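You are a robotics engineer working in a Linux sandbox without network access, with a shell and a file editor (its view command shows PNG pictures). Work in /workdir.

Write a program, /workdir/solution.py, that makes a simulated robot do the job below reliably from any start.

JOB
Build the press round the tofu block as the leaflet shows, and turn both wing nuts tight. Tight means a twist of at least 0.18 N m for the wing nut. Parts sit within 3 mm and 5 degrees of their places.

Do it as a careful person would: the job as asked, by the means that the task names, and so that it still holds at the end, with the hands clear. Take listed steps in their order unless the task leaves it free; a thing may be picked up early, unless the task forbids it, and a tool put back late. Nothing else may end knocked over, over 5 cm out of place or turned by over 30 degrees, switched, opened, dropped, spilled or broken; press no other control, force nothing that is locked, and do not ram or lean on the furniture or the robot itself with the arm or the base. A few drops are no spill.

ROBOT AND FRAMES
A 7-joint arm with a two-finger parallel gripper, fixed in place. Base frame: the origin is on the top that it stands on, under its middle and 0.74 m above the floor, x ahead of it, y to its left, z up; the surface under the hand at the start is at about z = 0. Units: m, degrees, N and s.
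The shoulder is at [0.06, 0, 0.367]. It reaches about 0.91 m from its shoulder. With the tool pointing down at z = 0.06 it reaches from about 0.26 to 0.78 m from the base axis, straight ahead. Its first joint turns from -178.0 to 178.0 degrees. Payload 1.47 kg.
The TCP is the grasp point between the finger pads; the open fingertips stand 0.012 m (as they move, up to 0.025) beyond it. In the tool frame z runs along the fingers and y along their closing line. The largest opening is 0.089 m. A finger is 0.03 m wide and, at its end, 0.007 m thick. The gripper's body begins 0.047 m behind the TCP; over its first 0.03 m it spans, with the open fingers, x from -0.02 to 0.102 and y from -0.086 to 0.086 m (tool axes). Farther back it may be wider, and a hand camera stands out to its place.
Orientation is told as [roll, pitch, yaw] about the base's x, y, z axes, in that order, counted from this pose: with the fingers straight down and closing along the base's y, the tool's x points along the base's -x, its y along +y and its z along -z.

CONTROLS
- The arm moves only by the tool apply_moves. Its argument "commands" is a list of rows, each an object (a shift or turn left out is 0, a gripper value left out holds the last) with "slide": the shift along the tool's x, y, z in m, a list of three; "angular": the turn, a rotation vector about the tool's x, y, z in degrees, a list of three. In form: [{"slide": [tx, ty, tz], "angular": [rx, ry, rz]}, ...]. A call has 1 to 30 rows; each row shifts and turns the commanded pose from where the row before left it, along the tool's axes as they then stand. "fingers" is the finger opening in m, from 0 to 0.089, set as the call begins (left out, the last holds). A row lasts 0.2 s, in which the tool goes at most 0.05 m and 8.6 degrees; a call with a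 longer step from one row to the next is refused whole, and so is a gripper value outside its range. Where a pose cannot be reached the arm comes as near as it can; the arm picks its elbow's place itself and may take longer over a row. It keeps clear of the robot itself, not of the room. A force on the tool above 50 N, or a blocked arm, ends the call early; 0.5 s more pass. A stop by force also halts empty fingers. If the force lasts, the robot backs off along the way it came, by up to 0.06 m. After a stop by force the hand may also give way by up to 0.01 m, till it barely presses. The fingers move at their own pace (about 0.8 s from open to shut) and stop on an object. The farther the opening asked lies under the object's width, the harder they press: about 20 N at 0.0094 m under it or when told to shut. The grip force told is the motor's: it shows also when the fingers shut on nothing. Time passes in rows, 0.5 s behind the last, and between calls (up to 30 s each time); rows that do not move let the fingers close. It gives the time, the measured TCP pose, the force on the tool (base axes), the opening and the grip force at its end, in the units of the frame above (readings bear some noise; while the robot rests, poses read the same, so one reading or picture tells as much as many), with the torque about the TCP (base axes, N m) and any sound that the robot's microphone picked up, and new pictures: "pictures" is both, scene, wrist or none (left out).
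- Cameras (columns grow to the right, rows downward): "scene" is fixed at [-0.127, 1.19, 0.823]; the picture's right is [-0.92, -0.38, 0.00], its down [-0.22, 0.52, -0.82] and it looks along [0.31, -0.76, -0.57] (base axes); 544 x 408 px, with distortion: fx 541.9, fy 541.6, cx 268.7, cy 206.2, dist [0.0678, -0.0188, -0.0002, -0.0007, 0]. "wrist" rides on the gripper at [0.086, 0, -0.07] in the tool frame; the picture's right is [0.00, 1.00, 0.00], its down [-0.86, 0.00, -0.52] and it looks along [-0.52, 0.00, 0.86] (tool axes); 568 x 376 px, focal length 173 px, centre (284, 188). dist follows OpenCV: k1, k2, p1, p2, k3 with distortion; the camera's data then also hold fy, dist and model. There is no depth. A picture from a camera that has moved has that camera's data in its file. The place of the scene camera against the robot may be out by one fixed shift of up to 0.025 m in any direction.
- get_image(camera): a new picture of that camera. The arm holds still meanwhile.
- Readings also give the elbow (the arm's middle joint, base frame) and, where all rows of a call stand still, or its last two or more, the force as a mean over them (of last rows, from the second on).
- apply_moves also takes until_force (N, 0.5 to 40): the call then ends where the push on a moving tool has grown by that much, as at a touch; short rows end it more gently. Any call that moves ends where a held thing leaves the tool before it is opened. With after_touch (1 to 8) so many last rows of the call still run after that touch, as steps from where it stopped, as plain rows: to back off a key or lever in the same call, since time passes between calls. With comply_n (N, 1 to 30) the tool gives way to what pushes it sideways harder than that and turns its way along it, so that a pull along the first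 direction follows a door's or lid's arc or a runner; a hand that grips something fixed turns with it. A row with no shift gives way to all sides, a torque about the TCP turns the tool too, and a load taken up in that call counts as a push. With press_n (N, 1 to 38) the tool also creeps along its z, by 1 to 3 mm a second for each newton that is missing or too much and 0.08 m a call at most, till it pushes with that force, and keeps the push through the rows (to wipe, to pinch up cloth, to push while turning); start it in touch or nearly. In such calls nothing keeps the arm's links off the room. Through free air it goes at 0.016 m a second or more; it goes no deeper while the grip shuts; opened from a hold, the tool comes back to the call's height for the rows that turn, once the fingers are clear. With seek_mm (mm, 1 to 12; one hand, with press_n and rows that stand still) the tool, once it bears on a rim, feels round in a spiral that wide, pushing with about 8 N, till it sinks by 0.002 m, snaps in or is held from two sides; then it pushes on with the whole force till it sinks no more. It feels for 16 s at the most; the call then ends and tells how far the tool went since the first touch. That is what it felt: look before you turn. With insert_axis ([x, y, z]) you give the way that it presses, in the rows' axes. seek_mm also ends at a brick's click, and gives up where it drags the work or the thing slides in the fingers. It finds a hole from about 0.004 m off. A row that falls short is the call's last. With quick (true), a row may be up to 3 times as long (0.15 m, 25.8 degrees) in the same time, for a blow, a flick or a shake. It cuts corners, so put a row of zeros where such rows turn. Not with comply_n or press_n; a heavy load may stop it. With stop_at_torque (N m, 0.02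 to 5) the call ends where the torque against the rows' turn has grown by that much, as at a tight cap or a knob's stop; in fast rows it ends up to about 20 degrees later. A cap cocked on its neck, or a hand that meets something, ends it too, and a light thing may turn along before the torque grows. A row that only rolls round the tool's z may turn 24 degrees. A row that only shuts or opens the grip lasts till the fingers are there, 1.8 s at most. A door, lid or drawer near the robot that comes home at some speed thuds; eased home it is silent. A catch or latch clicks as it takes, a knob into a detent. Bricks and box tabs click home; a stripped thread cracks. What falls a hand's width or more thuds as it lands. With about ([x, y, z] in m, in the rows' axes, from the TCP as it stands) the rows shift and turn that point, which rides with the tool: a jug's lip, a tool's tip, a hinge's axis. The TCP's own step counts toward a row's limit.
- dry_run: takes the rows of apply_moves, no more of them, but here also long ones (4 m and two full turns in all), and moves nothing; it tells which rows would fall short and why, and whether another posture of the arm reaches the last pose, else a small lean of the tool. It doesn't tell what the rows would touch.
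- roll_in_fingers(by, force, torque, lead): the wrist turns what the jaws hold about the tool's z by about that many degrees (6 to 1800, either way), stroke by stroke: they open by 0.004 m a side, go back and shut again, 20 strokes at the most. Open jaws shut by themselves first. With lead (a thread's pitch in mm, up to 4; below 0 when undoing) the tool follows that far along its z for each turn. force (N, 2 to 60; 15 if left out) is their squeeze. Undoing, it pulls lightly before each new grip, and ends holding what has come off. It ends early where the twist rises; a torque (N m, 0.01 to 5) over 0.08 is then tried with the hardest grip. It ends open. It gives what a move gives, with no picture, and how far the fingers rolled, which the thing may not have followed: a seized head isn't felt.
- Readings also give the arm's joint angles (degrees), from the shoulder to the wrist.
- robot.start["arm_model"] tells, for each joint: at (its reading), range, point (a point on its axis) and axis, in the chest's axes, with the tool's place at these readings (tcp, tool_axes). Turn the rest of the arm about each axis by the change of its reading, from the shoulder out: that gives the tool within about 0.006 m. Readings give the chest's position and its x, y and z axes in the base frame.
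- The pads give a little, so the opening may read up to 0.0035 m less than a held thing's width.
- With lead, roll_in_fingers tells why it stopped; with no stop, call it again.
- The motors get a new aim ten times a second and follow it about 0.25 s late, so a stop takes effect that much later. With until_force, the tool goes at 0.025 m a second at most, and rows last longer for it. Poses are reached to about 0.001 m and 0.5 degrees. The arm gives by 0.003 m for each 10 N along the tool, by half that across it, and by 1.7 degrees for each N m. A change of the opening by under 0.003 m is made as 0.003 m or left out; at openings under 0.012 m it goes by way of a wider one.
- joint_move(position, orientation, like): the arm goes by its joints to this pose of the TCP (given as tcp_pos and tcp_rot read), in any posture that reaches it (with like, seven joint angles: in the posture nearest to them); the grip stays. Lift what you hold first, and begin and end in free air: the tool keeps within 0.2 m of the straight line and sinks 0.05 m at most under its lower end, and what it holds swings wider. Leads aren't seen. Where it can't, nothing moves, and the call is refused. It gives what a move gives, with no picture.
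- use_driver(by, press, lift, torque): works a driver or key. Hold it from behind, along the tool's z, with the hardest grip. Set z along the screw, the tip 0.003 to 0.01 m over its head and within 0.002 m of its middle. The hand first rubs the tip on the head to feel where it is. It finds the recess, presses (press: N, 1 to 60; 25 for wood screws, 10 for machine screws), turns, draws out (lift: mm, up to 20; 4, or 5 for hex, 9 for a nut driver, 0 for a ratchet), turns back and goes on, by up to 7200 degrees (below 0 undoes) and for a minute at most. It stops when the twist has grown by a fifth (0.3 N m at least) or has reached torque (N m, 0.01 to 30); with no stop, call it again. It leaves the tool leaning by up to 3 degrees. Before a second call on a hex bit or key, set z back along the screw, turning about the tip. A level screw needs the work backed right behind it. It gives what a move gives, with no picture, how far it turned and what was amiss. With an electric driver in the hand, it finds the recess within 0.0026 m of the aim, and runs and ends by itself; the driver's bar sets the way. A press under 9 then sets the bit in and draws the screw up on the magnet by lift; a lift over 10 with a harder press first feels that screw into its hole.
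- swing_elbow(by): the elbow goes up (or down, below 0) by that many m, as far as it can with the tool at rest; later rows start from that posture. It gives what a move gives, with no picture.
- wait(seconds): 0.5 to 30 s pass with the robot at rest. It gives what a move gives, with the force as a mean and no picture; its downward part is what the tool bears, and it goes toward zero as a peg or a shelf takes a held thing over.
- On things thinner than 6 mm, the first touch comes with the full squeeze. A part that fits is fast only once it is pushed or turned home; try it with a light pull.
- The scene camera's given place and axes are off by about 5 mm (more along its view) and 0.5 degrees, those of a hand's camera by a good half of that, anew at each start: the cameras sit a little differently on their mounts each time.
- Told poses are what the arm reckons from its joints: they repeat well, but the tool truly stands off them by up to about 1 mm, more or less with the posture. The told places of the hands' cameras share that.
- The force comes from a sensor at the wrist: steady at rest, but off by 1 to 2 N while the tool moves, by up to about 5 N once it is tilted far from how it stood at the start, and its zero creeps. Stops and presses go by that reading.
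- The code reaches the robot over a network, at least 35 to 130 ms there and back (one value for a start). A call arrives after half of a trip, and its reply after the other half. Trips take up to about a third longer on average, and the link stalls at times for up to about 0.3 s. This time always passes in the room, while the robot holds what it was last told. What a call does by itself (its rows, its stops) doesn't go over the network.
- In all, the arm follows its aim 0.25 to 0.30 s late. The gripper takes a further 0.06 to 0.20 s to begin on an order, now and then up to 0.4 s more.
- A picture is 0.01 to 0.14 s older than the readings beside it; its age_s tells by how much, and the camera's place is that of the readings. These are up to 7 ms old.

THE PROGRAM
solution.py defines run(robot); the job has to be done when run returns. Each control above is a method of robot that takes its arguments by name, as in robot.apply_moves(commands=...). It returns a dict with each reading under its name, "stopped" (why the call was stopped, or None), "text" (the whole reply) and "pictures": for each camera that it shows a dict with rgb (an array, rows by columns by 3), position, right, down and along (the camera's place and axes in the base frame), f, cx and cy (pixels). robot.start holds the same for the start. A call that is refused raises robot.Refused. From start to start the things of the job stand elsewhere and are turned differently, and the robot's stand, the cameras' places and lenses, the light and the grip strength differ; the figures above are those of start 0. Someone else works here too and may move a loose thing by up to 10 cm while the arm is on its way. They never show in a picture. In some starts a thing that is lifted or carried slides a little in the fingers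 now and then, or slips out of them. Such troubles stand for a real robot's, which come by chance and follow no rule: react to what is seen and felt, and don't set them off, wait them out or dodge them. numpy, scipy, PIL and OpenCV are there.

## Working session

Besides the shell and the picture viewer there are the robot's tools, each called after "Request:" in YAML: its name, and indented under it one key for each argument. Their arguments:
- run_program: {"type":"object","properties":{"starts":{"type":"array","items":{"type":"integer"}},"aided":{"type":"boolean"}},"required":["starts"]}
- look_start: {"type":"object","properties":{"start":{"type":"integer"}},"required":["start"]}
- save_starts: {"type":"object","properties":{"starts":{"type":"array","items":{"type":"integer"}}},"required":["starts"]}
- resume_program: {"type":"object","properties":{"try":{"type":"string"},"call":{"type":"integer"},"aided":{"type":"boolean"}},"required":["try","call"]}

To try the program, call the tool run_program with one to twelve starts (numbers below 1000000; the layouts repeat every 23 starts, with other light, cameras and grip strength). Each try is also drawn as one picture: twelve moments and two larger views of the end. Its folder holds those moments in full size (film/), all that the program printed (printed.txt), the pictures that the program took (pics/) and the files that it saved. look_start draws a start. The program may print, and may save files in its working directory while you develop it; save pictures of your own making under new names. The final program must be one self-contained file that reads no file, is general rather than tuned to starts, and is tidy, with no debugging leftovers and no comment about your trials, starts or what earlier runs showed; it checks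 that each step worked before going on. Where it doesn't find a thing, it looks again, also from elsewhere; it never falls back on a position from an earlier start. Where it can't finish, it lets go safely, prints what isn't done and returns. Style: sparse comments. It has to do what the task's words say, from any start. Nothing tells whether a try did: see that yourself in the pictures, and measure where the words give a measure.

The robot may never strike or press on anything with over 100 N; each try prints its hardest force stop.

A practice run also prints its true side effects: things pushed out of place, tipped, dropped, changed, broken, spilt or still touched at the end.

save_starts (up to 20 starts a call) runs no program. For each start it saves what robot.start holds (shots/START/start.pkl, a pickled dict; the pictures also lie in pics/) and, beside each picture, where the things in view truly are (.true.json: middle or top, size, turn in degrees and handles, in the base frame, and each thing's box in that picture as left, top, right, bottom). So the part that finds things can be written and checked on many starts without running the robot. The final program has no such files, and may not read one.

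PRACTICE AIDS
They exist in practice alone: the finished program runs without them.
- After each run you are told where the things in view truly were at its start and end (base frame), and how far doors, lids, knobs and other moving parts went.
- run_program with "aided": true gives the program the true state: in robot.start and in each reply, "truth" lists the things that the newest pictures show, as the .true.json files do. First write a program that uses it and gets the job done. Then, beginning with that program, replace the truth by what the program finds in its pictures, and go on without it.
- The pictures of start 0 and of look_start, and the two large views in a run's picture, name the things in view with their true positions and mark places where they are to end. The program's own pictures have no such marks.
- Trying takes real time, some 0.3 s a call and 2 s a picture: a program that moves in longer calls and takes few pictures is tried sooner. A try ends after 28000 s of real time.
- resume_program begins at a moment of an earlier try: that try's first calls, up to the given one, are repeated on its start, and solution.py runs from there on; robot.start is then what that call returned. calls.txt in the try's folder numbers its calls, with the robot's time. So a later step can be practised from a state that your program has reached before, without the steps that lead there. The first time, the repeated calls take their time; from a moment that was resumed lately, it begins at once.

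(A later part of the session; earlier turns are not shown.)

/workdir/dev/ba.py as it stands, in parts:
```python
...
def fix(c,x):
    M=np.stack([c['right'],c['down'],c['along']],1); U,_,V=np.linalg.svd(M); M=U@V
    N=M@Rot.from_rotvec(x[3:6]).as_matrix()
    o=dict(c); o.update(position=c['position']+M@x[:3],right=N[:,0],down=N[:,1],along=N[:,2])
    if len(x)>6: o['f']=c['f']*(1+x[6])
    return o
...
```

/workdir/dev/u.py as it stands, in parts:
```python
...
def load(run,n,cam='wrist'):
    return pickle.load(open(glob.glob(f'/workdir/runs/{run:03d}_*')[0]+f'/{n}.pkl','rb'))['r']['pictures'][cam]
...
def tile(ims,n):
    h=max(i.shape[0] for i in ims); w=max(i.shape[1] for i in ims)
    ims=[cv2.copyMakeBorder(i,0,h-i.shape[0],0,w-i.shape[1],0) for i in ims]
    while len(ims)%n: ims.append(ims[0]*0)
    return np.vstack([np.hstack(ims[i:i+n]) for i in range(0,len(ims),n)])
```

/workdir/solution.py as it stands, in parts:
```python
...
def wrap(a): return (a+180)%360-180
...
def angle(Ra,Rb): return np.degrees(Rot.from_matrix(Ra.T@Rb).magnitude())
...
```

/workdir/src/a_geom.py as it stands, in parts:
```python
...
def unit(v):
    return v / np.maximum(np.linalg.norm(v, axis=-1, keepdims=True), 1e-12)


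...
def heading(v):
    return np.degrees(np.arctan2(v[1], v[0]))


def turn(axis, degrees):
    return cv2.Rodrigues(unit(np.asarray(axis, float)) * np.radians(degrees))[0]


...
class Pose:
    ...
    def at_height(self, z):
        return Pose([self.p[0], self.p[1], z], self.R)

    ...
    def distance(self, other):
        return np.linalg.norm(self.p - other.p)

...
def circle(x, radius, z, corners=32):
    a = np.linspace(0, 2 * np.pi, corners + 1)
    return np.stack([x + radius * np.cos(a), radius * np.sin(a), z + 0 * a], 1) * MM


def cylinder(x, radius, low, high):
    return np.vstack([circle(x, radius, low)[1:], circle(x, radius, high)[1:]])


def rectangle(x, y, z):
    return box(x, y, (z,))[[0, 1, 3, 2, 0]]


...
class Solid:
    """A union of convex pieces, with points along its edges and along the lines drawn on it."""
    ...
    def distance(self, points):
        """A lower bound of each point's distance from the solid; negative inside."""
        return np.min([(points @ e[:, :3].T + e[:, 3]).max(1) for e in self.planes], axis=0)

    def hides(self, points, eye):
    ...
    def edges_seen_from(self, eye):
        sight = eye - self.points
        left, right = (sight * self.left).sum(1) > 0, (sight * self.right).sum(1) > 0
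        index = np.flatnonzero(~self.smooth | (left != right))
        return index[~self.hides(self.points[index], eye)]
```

View /workdir/tmp/a.png

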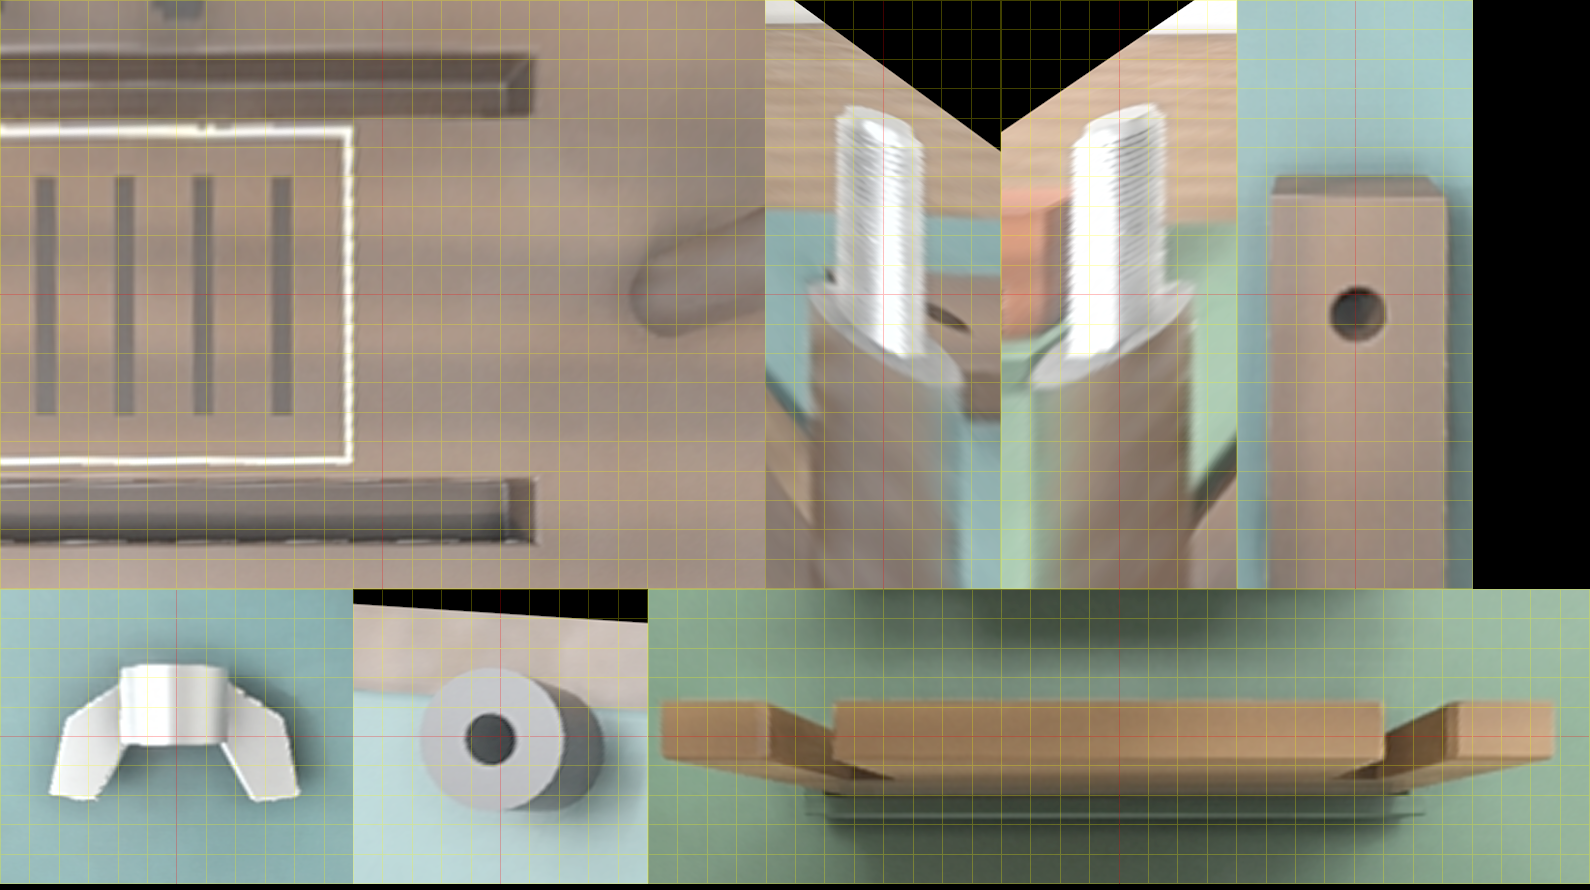

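```bash
cd /workdir; cat > src/b_parts.py <<'E'


# ---------------------------------------------------------------- the kit (mm)
# The base's origin lies on the table under its middle; the other parts' origins are their middles.

BASE_TOP, GROOVE_Y, NOTCH_X, STUD_X, STUD_TOP = 28, 36, 52, 98, 140
SIGNS = (-1, 1)


def span(sign, a, b):
    return sign * a, sign * b


def wing(sign):
    outline = [(7, 2), (18, 9), (21, 21.5), (13.5, 22), (7, 11.5)]
    return np.array([(sign * x, y, z - 11) for x, z in outline for y in (-1.5, 1.5)]) * MM


def bores(places, radius, heights):
    return [(circle(x, radius, z, 14), STEP) for x in places for z in heights]


BASE_PRINT = ([(rectangle(44, 28, BASE_TOP), BRIGHT_LINE)]
              + [(box((x,), 19, (BASE_TOP,)), DARK_LINE) for x in 13.3 * np.arange(-2.5, 3)])
SOLIDS = {
    "base": Solid([box(120, 80, (0, BASE_TOP))]
                  + [cylinder(s * STUD_X, 7, BASE_TOP, 104) for s in SIGNS]
                  + [cylinder(s * STUD_X, 4, 104, STUD_TOP) for s in SIGNS],
                  BASE_PRINT + [(rectangle(75.5, span(s, 30.5, 41.5), BASE_TOP), STEP) for s in SIGNS], 4 * MM),
    "tofu": Solid([box(44, 28, 18)]),
    "long side": Solid([box(75, 5, (-31, 4)), box(46.5, 5, (4, 31))]
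                       + [box(span(s, 57.5, 75), 5, (4, 31)) for s in SIGNS]),
    "short side": Solid([box(55, 5, (0, 27)), box(30.5, 5, (-27, 0))]
                        + [box(span(s, 41.5, 55), 5, (-27, 0)) for s in SIGNS]),
    "lid": Solid([box(46, 30, (-20, -8)), box(25, 15, (-8, 20))]),
    "bar": Solid([box(118, 15, 8)], bores((-STUD_X, STUD_X), 4.6, (-8, 8)), 3 * MM),
    "collar": Solid([cylinder(0, 12, -6, 6)], bores((0,), 4.3, (-6, 6))),
    "nut": Solid([cylinder(0, 9, -11, 2)] + [wing(s) for s in SIGNS], bores((0,), 4, (-11, 2)), 1.8 * MM),
}
E
cat > src/c_fit.py <<'E'


# ---------------------------------------------------------------- pictures and edge fitting

class View:
    """A wrist picture with the pose of the camera that took it."""

    def __init__(self, picture, camera, tool, opening):
        self.rgb, self.camera, self.tool, self.opening = picture["rgb"], camera, tool, opening
        self.focal, self.middle = picture["f"], np.array([picture["cx"], picture["cy"]]) - 0.5
        self.tone = cv2.GaussianBlur(np.log(self.rgb.astype(np.float32) + 25), (0, 0), 0.6)
        self.clear = np.ones(self.rgb.shape[:2], np.uint8)

    def project(self, points):
        local = (np.asarray(points) - self.camera.p) @ self.camera.R
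        return self.middle + self.focal * local[..., :2] / np.maximum(local[..., 2:], 1e-4)

    def rays(self, pixels):
        flat = (np.asarray(pixels, float) - self.middle) / self.focal
        return flat @ self.camera.R[:, :2].T + self.camera.z

    def on_level(self, pixels, z):
        rays = self.rays(pixels)
        return self.camera.p + rays * (z - self.camera.p[2]) / np.minimum(rays[..., 2:], -1e-3)

    def shows(self, pixels, border=3):
        size = np.array(self.clear.shape[::-1])
        inside = np.all((pixels >= border) & (pixels <= size - 1 - border), axis=-1)
        at = np.clip(pixels, 0, size - 1).round().astype(int)
        return inside & (self.clear[at[..., 1], at[..., 0]] > 0)


def sample(image, pixels):
    pixels = np.clip(pixels, -9, 9999).astype(np.float32)
    return cv2.remap(image, pixels[..., 0], pixels[..., 1], cv2.INTER_LINEAR, borderMode=cv2.BORDER_REPLICATE)


class Edges:
    """The edge points of a posed solid that a view shows, and the picture's edges next to them."""

    def __init__(self, view, solid, pose, others, reach):
        index = solid.edges_seen_from(pose.inv()(view.camera.p))
        points = pose(solid.points[index])
        keep = view.shows(view.project(points))
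        for other, place in others:
            keep[keep] = ~other.hides(place.inv()(points[keep]), place.inv()(view.camera.p))
        self.view, self.index, self.points = view, index[keep], points[keep]
        self.pixels = view.project(self.points)
        run = view.project(self.points + solid.tangents[self.index] @ pose.R.T * MM) - self.pixels
        self.length = np.minimum(np.linalg.norm(run, axis=1), 1.5)
        self.normals = unit(run)[:, ::-1] * [1, -1]
        self.offset = self.strength = np.zeros(len(run))
        if len(run):
            self._search(unit(run), solid.kind[self.index], reach)

    def _search(self, run, kind, reach):
        steps = np.arange(-2 * reach - 4, 2 * reach + 5) / 2
        line = self.pixels[:, None] + steps[:, None] * self.normals[:, None]
        tone = sum(sample(self.view.tone, line + k * run[:, None]) for k in (-1, 0, 1)) / 3
        step = np.sqrt(((tone[:, 4:-2] - tone[:, 2:-4]) ** 2).mean(2))
        ridge = (tone[:, 3:-3] - (tone[:, 6:] + tone[:, :-6]) / 2).mean(2)
        response = np.where(kind[:, None] == STEP, step, np.maximum(ridge * kind[:, None], 0))
        before, at, after, steps = response[:, :-2], response[:, 1:-1], response[:, 2:], steps[4:-4]
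        peaks = at * ((at >= before) & (at > after))
        best = np.arange(len(at)), (np.minimum(peaks, 0.08) * np.exp(-(steps / reach) ** 2)).argmax(1)
        bend = np.maximum(2 * at[best] - before[best] - after[best], 1e-9)
        self.offset = steps[best[1]] + np.clip((after[best] - before[best]) / bend / 4, -0.25, 0.25)
        self.strength = np.clip((peaks[best] - 0.012) / 0.04, 0, 1)

    def slopes(self):
        """How many pixels each point moves across its edge for a metre along each axis."""
        camera = self.view.camera
        local = (self.points - camera.p) @ camera.R
        back = -(self.normals * local[:, :2]).sum(1, keepdims=True) / local[:, 2:]
        return np.hstack([self.normals, back]) * self.view.focal / local[:, 2:] @ camera.R.T

    def agreement(self, within=0.8):
        return self.strength * np.exp(-(self.offset / within) ** 2)


def robust_step(jacobian, offsets, weights, stiffness, pull, scale):
    step = np.zeros(len(pull))
    for _ in range(4):
        w = weights / (1 + ((offsets - jacobian @ step) / scale) ** 2) ** 2
        step = np.linalg.solve(jacobian.T * w @ jacobian + stiffness, jacobian.T * w @ offsets - stiffness @ pull)
    return step


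def nudged(pose, step):
    return Pose(pose.p + step[:3], cv2.Rodrigues(step[3:6])[0] @ pose.R)


FREE = (20, 20, 20, 30, 30, 30)
FLAT = (20, 20, 0.1, 0.01, 0.01, 30)


def fit(solid, pose, views, others=(), slack=FREE, reaches=(6, 4, 3, 2, 2), axes=np.eye(3)):
    """Moves a solid onto the pictures' edges. slack is its freedom along and about the axes (mm, degrees).

    Returns the pose and the share of its edges that the pictures bear out."""
    frame = np.kron(np.eye(2), axes)
    stiffness = frame @ np.diag((np.array(slack) * np.repeat([MM, np.pi / 180], 3)) ** -2.0) @ frame.T
    moved, score = np.zeros(6), 0.0
    for reach in reaches:
        found = [Edges(view, solid, pose, others, reach) for view in views]
        points, slopes, offsets, length, strength, agreement = (
            np.concatenate(c) for c in zip(*[(e.points, e.slopes(), e.offset, e.length, e.strength, e.agreement())
                                             for e in found]))
        if len(points) < 12:
            return pose, 0.0
        step = robust_step(np.hstack([slopes, np.cross(points - pose.p, slopes)]), offsets, length * strength,
                           stiffness, moved, reach / 2)
        pose, moved, score = nudged(pose, step), moved + step, agreement @ length / length.sum()
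    return pose, score
E
cat > dev/v.py <<'E'
import sys,glob,pickle,json
exec(''.join(open(f).read() for f in sorted(glob.glob('/workdir/src/*.py'))))
from u import load,loadpic,tile
np.set_printoptions(suppress=True,linewidth=200,precision=4)
def draw(view,items,scale=3,crop=None,others=(),gamma=0.7):
    im=cv2.resize((255*(view.rgb[:,:,::-1]/255.)**gamma).astype(np.uint8)*1,None,fx=scale,fy=scale,interpolation=cv2.INTER_CUBIC)
    cs,_=cv2.findContours(cv2.resize(view.clear,None,fx=scale,fy=scale),cv2.RETR_LIST,cv2.CHAIN_APPROX_SIMPLE); cv2.drawContours(im,cs,-1,(255,128,0),1)
    allp=[]
    for solid,pose in items:
        e=Edges(view,solid,pose,[o for o in list(items)+list(others) if o[1] is not pose],2)
        for p,a in zip(e.pixels,e.agreement()):
            q=(p+0.5)*scale-0.5; allp.append(q)
            cv2.circle(im,tuple((q*16).astype(int)),20,(0,int(255*a),int(255*(1-a))),-1,cv2.LINE_AA,4)
    if crop and allp:
        c=(np.min(allp,0)+np.max(allp,0))/2; im=cv2.getRectSubPix(im,(crop,crop) if np.isscalar(crop) else crop,tuple(c.round()))
    return im
def show(p): return f"{(p.p*1000).round(1)} rpy {Rotation.from_matrix(p.R).as_euler('xyz',degrees=True).round(1)}"
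E
cd dev; cat > m1.py <<'E'
from v import *
from ba import fix
x=np.load('cal1.npy')
def V(run,n):
    c=fix(load(run,n),x); v=View(c,Pose(c['position'],np.stack([c['right'],c['down'],c['along']],1)),None,0); v.clear[205:]=0; return v
vs=[V(4,n) for n in ['base0','base1','base2','base3','base4','baseY0','baseY1','baseY2','baseY3']]+[V(3,'base1')]
pr=Solid([box(1,1,1)],BASE_PRINT)
b,s=fit(pr,Pose([0.339,0.232,0],turn(Z,-92)),vs); print(show(b),s)
for v in vs:
    q,s=fit(pr,b,[v],slack=(20,20,20,.01,.01,30)); q2,s2=fit(SOLIDS['base'],b,[v],slack=(20,20,20,.01,.01,30)); print(' ',show(b.inv()@q),round(s,2),show(b.inv()@q2),round(s2,2))
def piece(name,sol,b,vs,slack,others=()):
    q,s=fit(sol,b,vs,others,slack=slack+(.001,.001,.001),axes=b.R,reaches=(4,3,2,2,2,2)); print(name,((b.inv()@q).p*1000).round(2),round(s,2))
T=[box(.1,.1,(-50,-49))]
for sg in SIGNS:
    piece('line x',Solid(T,[(box((sg*44,),26,(28,)),1)]),b,vs,(9,.001,.001))
    piece('line y',Solid(T,[(box(42,(sg*28,),(28,)),1)]),b,vs,(.001,9,.001))
    piece('slit',Solid(T,[(box((sg*33.25,),19,(28,)),-1)]),b,vs,(9,.001,.001))
    for y in (30.5,41.5): piece(f'groove {y}',Solid(T,[(box(70,(sg*y,),(28,)),0)]),b,vs,(.001,9,.001))
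    piece('stud',Solid([cylinder(sg*98,4,106,140)]),b,vs,(9,9,9))
    piece('post',Solid([cylinder(sg*98,7,28,104)]),b,vs,(9,9,9))
vb=[V(4,f'bar{i}') for i in range(3)]+[V(4,'nut5'),V(4,'nut4')]
bar,s=fit(SOLIDS['bar'],Pose([0.392,-0.088,0.018],turn(Z,-94)),vb); print('bar',show(bar),s)
for sg in SIGNS: piece('hole',Solid(T,bores((sg*98,),4.6,(8,))),bar,vb,(9,9,.001)); piece('end',Solid(T,[(box((sg*118,),14,(8,)),0)],0.001),bar,vb,(9,.001,.001))
vl=[V(5,f'lid{i}') for i in range(5)]
lid,s=fit(SOLIDS['lid'],Pose([0.193,-0.144,0.03],turn(Z,-94)),vl); print('lid',show(lid),s)
vn=[V(4,f'nut{i}') for i in (2,4,5,6,7)]
nut,s=fit(SOLIDS['nut'],Pose([0.332,-0.044,0.019],turn(Z,-44)@turn(X,90)),vn,reaches=(8,6,6,4,3,2,2)); print('nut',show(nut),s)
vd=[V(5,f'side{i}') for i in range(5)]+[V(5,'short2')]
ls,s=fit(SOLIDS['long side'],Pose([0.264,0.513,0.041],turn(Z,-89)),vd); print('long',show(ls),s)
ss,s=fit(SOLIDS['short side'],Pose([0.414,0.515,0.037],turn(Z,-89)),vd); print('short',show(ss),s)
for sg in SIGNS:
  for xx in (46.5,57.5,75): piece(f'notch {sg*xx}',Solid(T,[(box((sg*xx,),4,(31,)),0)],0.0005),ls,vd,(9,.001,.001))
cv2.imwrite('../tmp/a.png',tile([draw(vs[1],[(SOLIDS['base'],b)],2,(800,400)),np.hstack([draw(vl[2],[(SOLIDS['lid'],lid)],2,400),draw(vd[5],[(SOLIDS['long side'],ls)],2,400)]),np.hstack([draw(vn[i],[(SOLIDS['nut'],nut)],5,400) for i in (0,2)]),np.hstack([draw(vn[i],[(SOLIDS['nut'],nut)],5,400) for i in (1,4)])],2))
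E
time python3 m1.py
```

```text
[337.4 232.3   1.1] rpy [ -1.8   0.6 -91.5] 0.681753429616911
  [-0.5  0.3 -1.4] rpy [-0.  -0.   0.1] 0.88 [-0.4 -0.4 -0.4] rpy [ 0.   0.  -0.4] 0.5
  [-0.5  0.1 -0.6] rpy [-0.  -0.   0.1] 0.83 [-0.4 -0.3 -0.7] rpy [ 0.   0.  -0.1] 0.56
  [ 0.4  0.2 -0. ] rpy [-0.  -0.   0.1] 0.85 [ 0.4 -0.2  0.2] rpy [-0.  -0.   0.1] 0.58
  [ 0.1 -0.1 -0.5] rpy [ 0.   0.  -0.1] 0.76 [0.  0.1 0.2] rpy [ 0.   0.  -0.2] 0.53
  [ 0.1  0.3 -0. ] rpy [ 0.  0. -0.] 0.89 [ 0.1 -0.1 -0.9] rpy [ 0.   0.  -0.2] 0.58
  [-1.3 -0.7 -1.6] rpy [-0.  -0.   0.2] 0.87 [-0.6 -0.6  0.6] rpy [ 0. -0.  0.] 0.62
  [ 0.5 -0.5 -0.6] rpy [ 0.   0.  -0.1] 0.83 [ 0.3 -0.2  0.3] rpy [-0.  -0.   0.1] 0.56
  [-0.2 -0.4 -0.6] rpy [ 0.  0. -0.] 0.83 [-0.2 -0.3  0.6] rpy [ 0.   0.  -0.1] 0.69
  [-1.5 -0.2 -1.7] rpy [-0.  -0.   0.1] 0.85 [-0.7 -0.   0.4] rpy [ 0. -0. -0.] 0.58
  [-0.3 -0.1 -1. ] rpy [-0.  -0.   0.1] 0.85 [-0.4 -0.5  0.4] rpy [ 0.   0.  -0.2] 0.5
line x [ 0.08 -0.    0.  ] 0.67
line y [0.   0.08 0.  ] 0.76
slit [ 0.01 -0.   -0.  ] 0.54
groove 30.5 [ 0.   -0.36 -0.  ] 0.6
groove 41.5 [ 0.   -0.58 -0.  ] 0.78
stud [ 2.49 -0.69  0.48] 0.26
post [ 0.12 -0.66  0.7 ] 0.42
line x [-0.35 -0.    0.  ] 0.67
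line y [ 0.   -0.35  0.  ] 0.67
slit [ 0.11 -0.    0.  ] 0.47
groove 30.5 [ 0.   -0.51 -0.  ] 0.57
groove 41.5 [ 0.   -0.03  0.  ] 0.75
stud [ 0.63 -0.72 -0.63] 0.2
post [ 0.58 -0.66 -0.03] 0.37
bar [391.7 -88.8  19.1] rpy [  0.3   0.1 -94.4] 0.8199942025488978
hole [-0.16  0.02  0.  ] 0.65
end [0.04 0.   0.  ] 0.78
hole [-0.12 -0.06  0.  ] 0.55
end [-0.11  0.    0.  ] 0.62
lid [ 189.9 -144.2   29.8] rpy [ -1.2   2.9 -96.4] 0.6011171274273022
nut [331.7 -44.   20.5] rpy [ 90.7  18.  -44. ] 0.5175959810985642
long [262.8 511.   41.2] rpy [ -0.6  -0.5 -88.9] 0.6248118603007815
short [412.8 514.   38.7] rpy [ -0.8   0.  -89. ] 0.5889024636366899
notch -46.5 [-0.4 -0.   0. ] 0.48
notch -57.5 [-0.17 -0.   -0.  ] 0.62
notch -75 [-1.04 -0.    0.  ] 0.44
notch 46.5 [-0.01 -0.    0.  ] 0.45
notch 57.5 [-0.27 -0.    0.  ] 0.57
notch 75 [ 0.32 -0.    0.  ] 0.58
real	0m1.599s
user	0m1.596s
sys	0m0.200s
```

View /workdir/tmp/a.png

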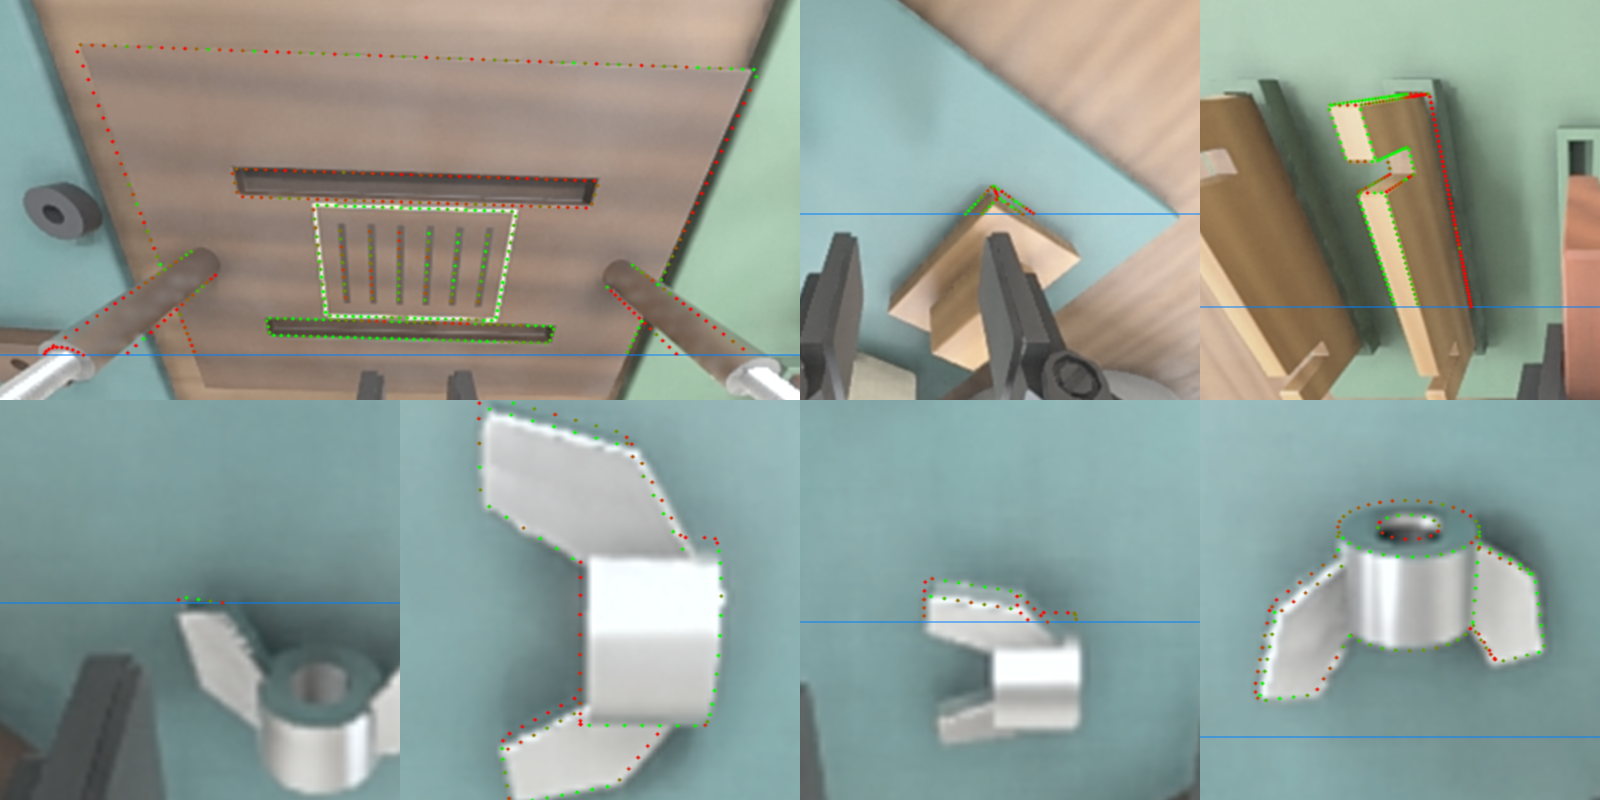

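```bash
cd /workdir/dev; cat > m2.py <<'E'
from v import *
from ba import fix
x=np.load('cal1.npy')
def tip(w): return 12+np.sqrt(55**2-(w/2-9)**2)-42.04
ims=[]
for n,w in [('g89',88.7),('g40',39.6),('g0',0)]:
    d=pickle.load(open(f'../runs/004_start1/{n}.pkl','rb')); c0=load(4,n); c=fix(c0,x); T=Pose(d['p'],d['R'])
    nom=T.inv()@Pose(c0['position'],np.stack([c0['right'],c0['down'],c0['along']],1)); print(show(nom),nom.R.ravel())
    v=View(c,T.inv()@Pose(c['position'],np.stack([c['right'],c['down'],c['along']],1)),None,0)
    t=tip(w)
    f=Solid([box(16,span(s,w/2,w/2+6.5),(t-43,t)) for s in SIGNS]+[box(12,span(s,w/2+6.5,w/2+13),(t-43,t-11)) for s in SIGNS],spacing=0.002)
    ims.append(draw(v,[(f,Pose())],6,gamma=0.45)[190*6:350*6,(110 if w>80 else 190 if w else 240)*6:][:,:(115 if w>80 else 75)*6])
cv2.imwrite('../tmp/a.png',np.hstack(ims))
M=[]
for s in range(23):
    d=pickle.load(open(f'../shots/{s}/start.pkl','rb')); c0=d['pictures']['wrist']
    T=Pose(d['tcp_pos'],Rotation.from_euler('xyz',d['tcp_rot'],degrees=True).as_matrix()@np.diag([-1,1,-1]))
    nom=T.inv()@Pose(c0['position'],np.stack([c0['right'],c0['down'],c0['along']],1)); M.append(np.r_[nom.p*1000,nom.z])
print(np.mean(M,0),np.std(M,0))
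E
python3 m2.py
```

```text
[ 86.2  -0.7 -69.2] rpy [-31.1   0.1  90.1] [-0.0012 -0.8563 -0.5165  1.     -0.0018  0.0006 -0.0015 -0.5165  0.8563]
[ 86.2  -1.  -69.4] rpy [-31.1   0.1  90. ] [-0.0001 -0.8564 -0.5165  1.     -0.0015  0.0021 -0.0025 -0.5165  0.8564]
[ 86.2  -0.8 -69.5] rpy [-31.1   0.   90. ] [-0.0003 -0.8564 -0.5164  1.     -0.0006  0.0005 -0.0007 -0.5165  0.8564]
[ 86.1489  -0.93   -69.639   -0.5171   0.0001   0.856 ] [0.1721 0.1497 0.114  0.0007 0.0012 0.0004]
```

View /workdir/tmp/a.png

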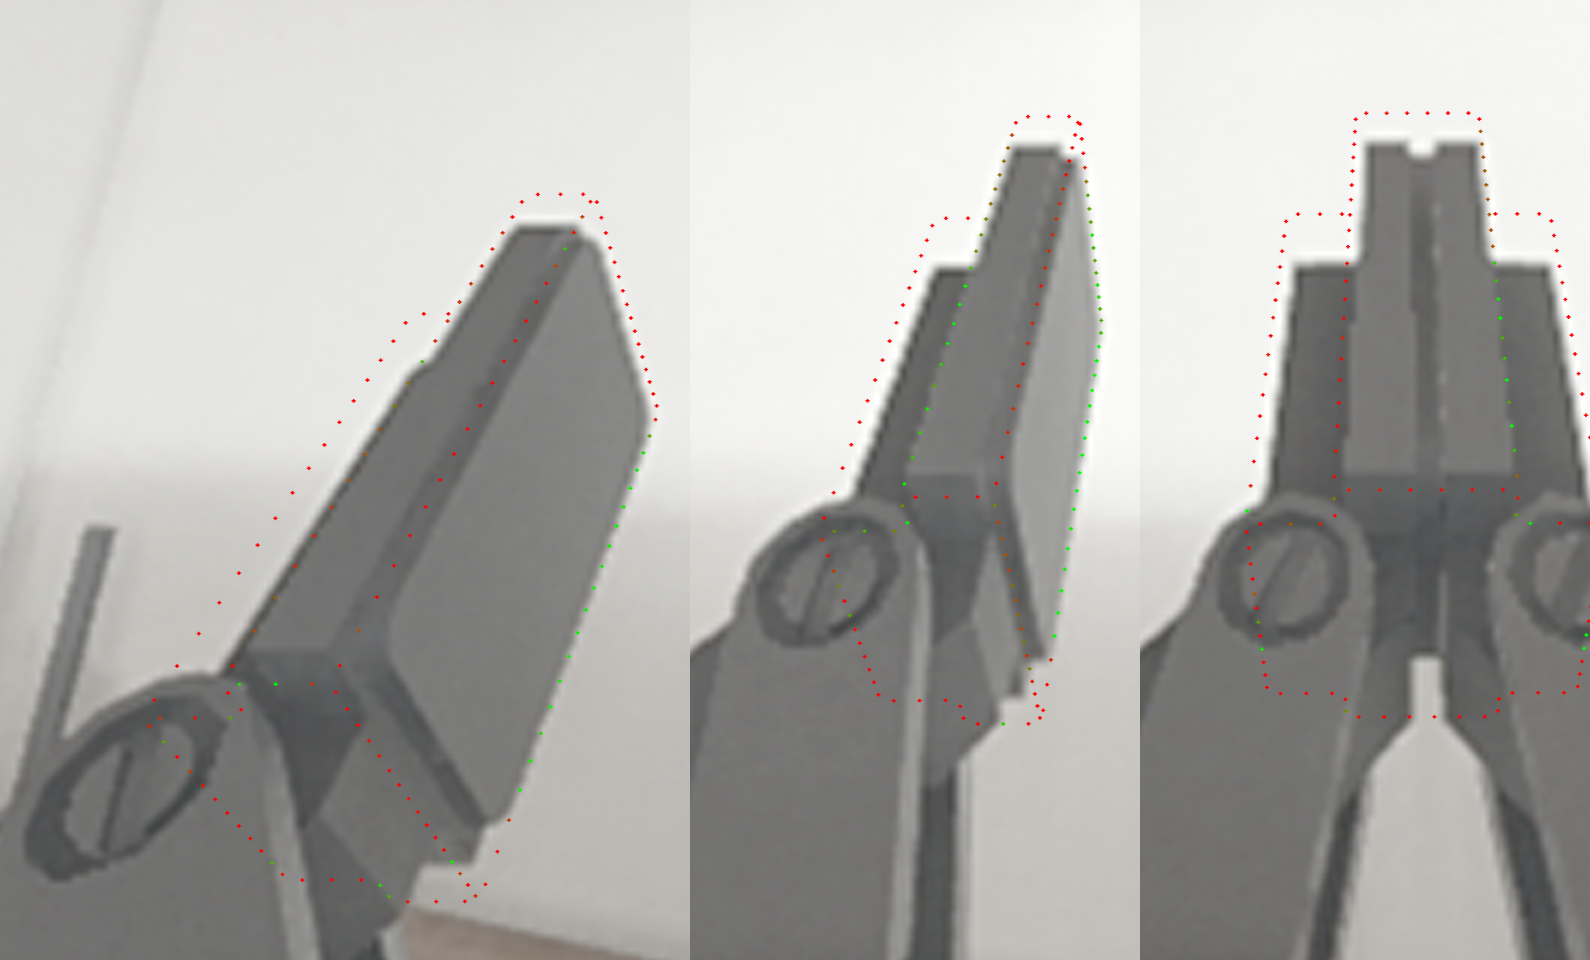

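```bash
cd /workdir; cat > src/d_arm.py <<'E'


# ---------------------------------------------------------------- the arm

SHOULDER = np.array([0.06, 0.0, 0.367])
UPPER_ARM, FOREARM, WRIST = (0.293, 0.0525), (0.3425, 0.0775), (0.2468, 0.076)  # length and offset
TOOL_DOWN = np.diag([-1.0, 1.0, -1.0])
WIDE_OPEN = 0.089


class Failed(Exception):
    """A step didn't work."""


def pointing_down(p, camera_side):
    """The tool at p, fingers down, with its camera toward the given heading."""
    return Pose(p, turn(Z, camera_side + 180) @ TOOL_DOWN)


def around_shoulder(azimuth, radius, z):
    return SHOULDER * [1, 1, 0] + turn(Z, azimuth) @ [radius, 0, z]


def posture(tool):
    """Joint angles for a tool pose with the elbow straight up, or None where it is out of reach."""
    flange = tool.p - SHOULDER - WRIST[0] * tool.z
    upper, fore = np.hypot(*UPPER_ARM), np.hypot(*FOREARM)
    offset = unit(flange * [1, 1, 0])
    for _ in range(14):
        wrist = flange - WRIST[1] * unit(offset - tool.z * (offset @ tool.z))
        d, out = np.linalg.norm(wrist), unit(wrist * [1, 1, 0])
        if not 0.1 < d < upper + fore - 0.002:
            return None
        slope = np.arctan2(wrist @ out, wrist[2])
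        lift = slope - np.arccos((upper ** 2 + d ** 2 - fore ** 2) / (2 * upper * d)) - np.arctan2(*UPPER_ARM[::-1])
        drop = slope + np.arccos((fore ** 2 + d ** 2 - upper ** 2) / (2 * fore * d)) + np.arctan2(*FOREARM[::-1])
        forearm = out * np.sin(drop) + Z * np.cos(drop)
        offset = unit(offset + unit(forearm - tool.z * (forearm @ tool.z)))
    side, hinge = np.cross(Z, out), unit(np.cross(forearm, tool.z))
    return np.degrees([np.arctan2(out[1], out[0]), lift, 0, drop - lift,
                       np.arctan2(np.cross(side, hinge) @ forearm, side @ hinge), np.arccos(forearm @ tool.z),
                       np.arctan2(np.cross(offset, tool.x) @ tool.z, offset @ tool.x)])


def strain(tool):
    """How near a pose takes the joints to their ends: 0 at ease, 1 and more where it isn't usable."""
    joints = posture(tool)
    if joints is None:
        return np.inf
    return np.max(np.abs(joints[3:] - [90, 0, 90, 0]) / [80, 115, 68, 160])


def between(a, b, share):
    return Pose(a.p + (b.p - a.p) * share, a.R @ cv2.Rodrigues(cv2.Rodrigues(a.R.T @ b.R)[0] * share)[0])


def steps(a, b, stride=0.045, twist=8.0):
    n = int(max(a.distance(b) / stride, a.angle(b) / twist)) + 1
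    return [between(a, b, (i + 1) / n) for i in range(n)]


class Arm:
    """The robot's controls in the base frame. aim is the commanded pose, pose the measured one."""

    def __init__(self, robot):
        self.robot = robot
        self._read(robot.start)
        self.aim = self.pose

    def _read(self, reply):
        self.reply = reply
        turned = Rotation.from_euler("xyz", reply["tcp_rot"], degrees=True).as_matrix()
        self.pose = Pose(reply["tcp_pos"], turned @ TOOL_DOWN)
        self.joints, self.opening = np.array(reply["joint angles"]), reply["gripper_width"]
        self.force, self.torque = np.array(reply["ft_force"]), np.array(reply["ft_torque"])
        self.squeeze, self.stopped = reply["gripper_force"], reply["stopped"]

    def _rows(self, path):
        moves = [a.inv() @ b for a, b in zip([self.aim] + path, path)]
        return [{"slide": m.p.tolist(), "angular": Rotation.from_matrix(m.R).as_rotvec(degrees=True).tolist()}
                for m in moves]

    def follow(self, path, **options):
        """Runs through the poses, one row each. Tells whether the tool got to the last."""
        for first in range(0, len(path), 30):
            part = path[first:first + 30]
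            self._read(self.robot.apply_moves(commands=self._rows(part), **options))
            if self.stopped or self.pose.distance(part[-1]) > 5 * MM or self.pose.angle(part[-1]) > 3:
                passed = [p for a, b in zip([self.aim] + part, part) for p in steps(a, b, 0.2 * MM, 0.2)]
                self.aim = min(passed, key=lambda p: p.distance(self.pose) + MM * p.angle(self.pose))
                if self.aim.distance(self.pose) > 3 * MM or self.aim.angle(self.pose) > 2:
                    self.aim = self.pose
                return False
            self.aim = part[-1]
        return True

    def line(self, goal, stride=0.045, **options):
        return self.follow(steps(self.aim, goal, stride), **options)

    def move(self, goal, stride=0.045, **options):
        if not self.line(goal, stride, **options):
            raise Failed(f"the hand didn't get there ({self.stopped or 'out of reach'})")

    def rest(self, rows=2, **options):
        self.follow([self.aim] * rows, **options)

    def grip(self, opening):
        self.rest(1, fingers=float(np.clip(opening, 0, WIDE_OPEN)))

    def can_follow(self, poses):
        path = [p for a, b in zip([self.aim] + poses, poses) for p in steps(a, b, 0.06, 15)]
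        return len(path) <= 30 and "would fall short" not in self.robot.dry_run(commands=self._rows(path))

    def swing_to(self, goal):
        """Goes by the joints, into the elbow-up posture. For free air only."""
        joints = posture(goal)
        if joints is None:
            raise Failed("a pose is out of reach")
        angles = Rotation.from_matrix(goal.R @ TOOL_DOWN).as_euler("xyz", degrees=True)
        try:
            self._read(self.robot.joint_move(position=goal.p.tolist(), orientation=angles.tolist(),
                                             like=joints.tolist()))
        except self.robot.Refused as refusal:
            raise Failed(f"the arm can't go there ({refusal})")
        self.aim = goal
        if self.stopped or self.pose.distance(goal) > 5 * MM:
            self.aim = self.pose
            raise Failed(f"the arm stopped on its way ({self.stopped})")
E
cat > dev/common.py <<'E'

import pickle
np.set_printoptions(suppress=True,linewidth=200,precision=4)
def show(p): return f"{(p.p*1000).round(1)} rpy {Rotation.from_matrix(p.R).as_euler('xyz',degrees=True).round(1)}"
TRUTH={}
def note(r):
    t=r.get('truth') or []
    for n in set(x['name'] for x in t):
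        new=[x for x in t if x['name']==n]
        old=[o for o in TRUTH.get(n,[]) if all(np.linalg.norm(np.subtract(o['centre'],x['centre']))>0.005 for x in new)]
        TRUTH[n]=(new+old)[:2 if n in('wing nut','black collar') or 'side' in n else 1]
E
cat > dev/e4.py <<'E'
def run(robot):
    a=Arm(robot); note(robot.start); D=[]
    def pic(tag):
        r=robot.get_image(camera='wrist'); note(r); D.append(dict(tag=tag,pic=r['pictures']['wrist'],w=a.opening,p=a.pose.p,R=a.pose.R))
    def go(T):
        try: a.swing_to(T)
        except Failed as e: print('FAILED',show(T),e); return False
        d=abs(a.joints-posture(T)).max()
        if d>3: print('posture',show(T),a.joints,posture(T).round())
        return True
    az=heading(a.pose.p-SHOULDER)
    a.line(a.aim.at_height(0.33)); pic('start')
    for z in range(90,-121,-35):
        T=pointing_down(around_shoulder(z,0.36,0.32),z+70); T=T@Pose(R=turn(Y,12))
        if go(T): pic('survey')
    b=TRUTH['tofu press base'][0]; c=np.array(b['centre']); az=heading(c-SHOULDER)
    ys=sorted([b['yaw']+90,b['yaw']-90],key=lambda y:abs(wrap(y-az)))
    go(pointing_down(around_shoulder(az,0.36,0.3),az))
    for k,(y,z,w) in enumerate([(az-100,0.19,0.089),(az+100,0.19,0.05),(ys[0],0.19,0.02)]):
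        if go(pointing_down([c[0],c[1],z],y)): a.grip(w); pic('base')
    for z,w in [(0.12,0.03),(0.075,0.07)]:
        a.line(a.aim.at_height(z),fingers=w); a.rest(1); pic('base')
    a.line(a.aim.at_height(0.22),fingers=0.089)
    for n in ['tofu block','press lid','press bar','black collar','wing nut','long mould side','short mould side']:
        for t in list(TRUTH.get(n,[])):
            c=np.array(t['centre']); az=heading(c-SHOULDER)
            y=az if 'side' not in n else min([t['yaw'],t['yaw']+180],key=lambda y:abs(wrap(y-az)))
            r=np.clip(np.linalg.norm((c-SHOULDER)[:2]),0.2,0.70)
            if go(pointing_down(around_shoulder(az,r,0.22),y)):
                pic('high '+n)
                if not a.line(a.aim.at_height(c[2]+0.085)): print(n,'short',a.reply['text'][-200:])
                pic(n); a.line(a.aim.at_height(0.22))
    pickle.dump(dict(D=D,truth=TRUTH),open('data.pkl','wb'))
E
cat > mk.sh <<'E'
#!/bin/bash
cd /workdir; if [ $# -eq 0 ]; then cat src/*.py > solution.py; else cat src/*.py dev/common.py "$@" > solution.py; fi; python3 -c "exec(open('solution.py').read())"
E
chmod +x mk.sh; ./mk.sh dev/e4.py
```

```text
(no output)
```

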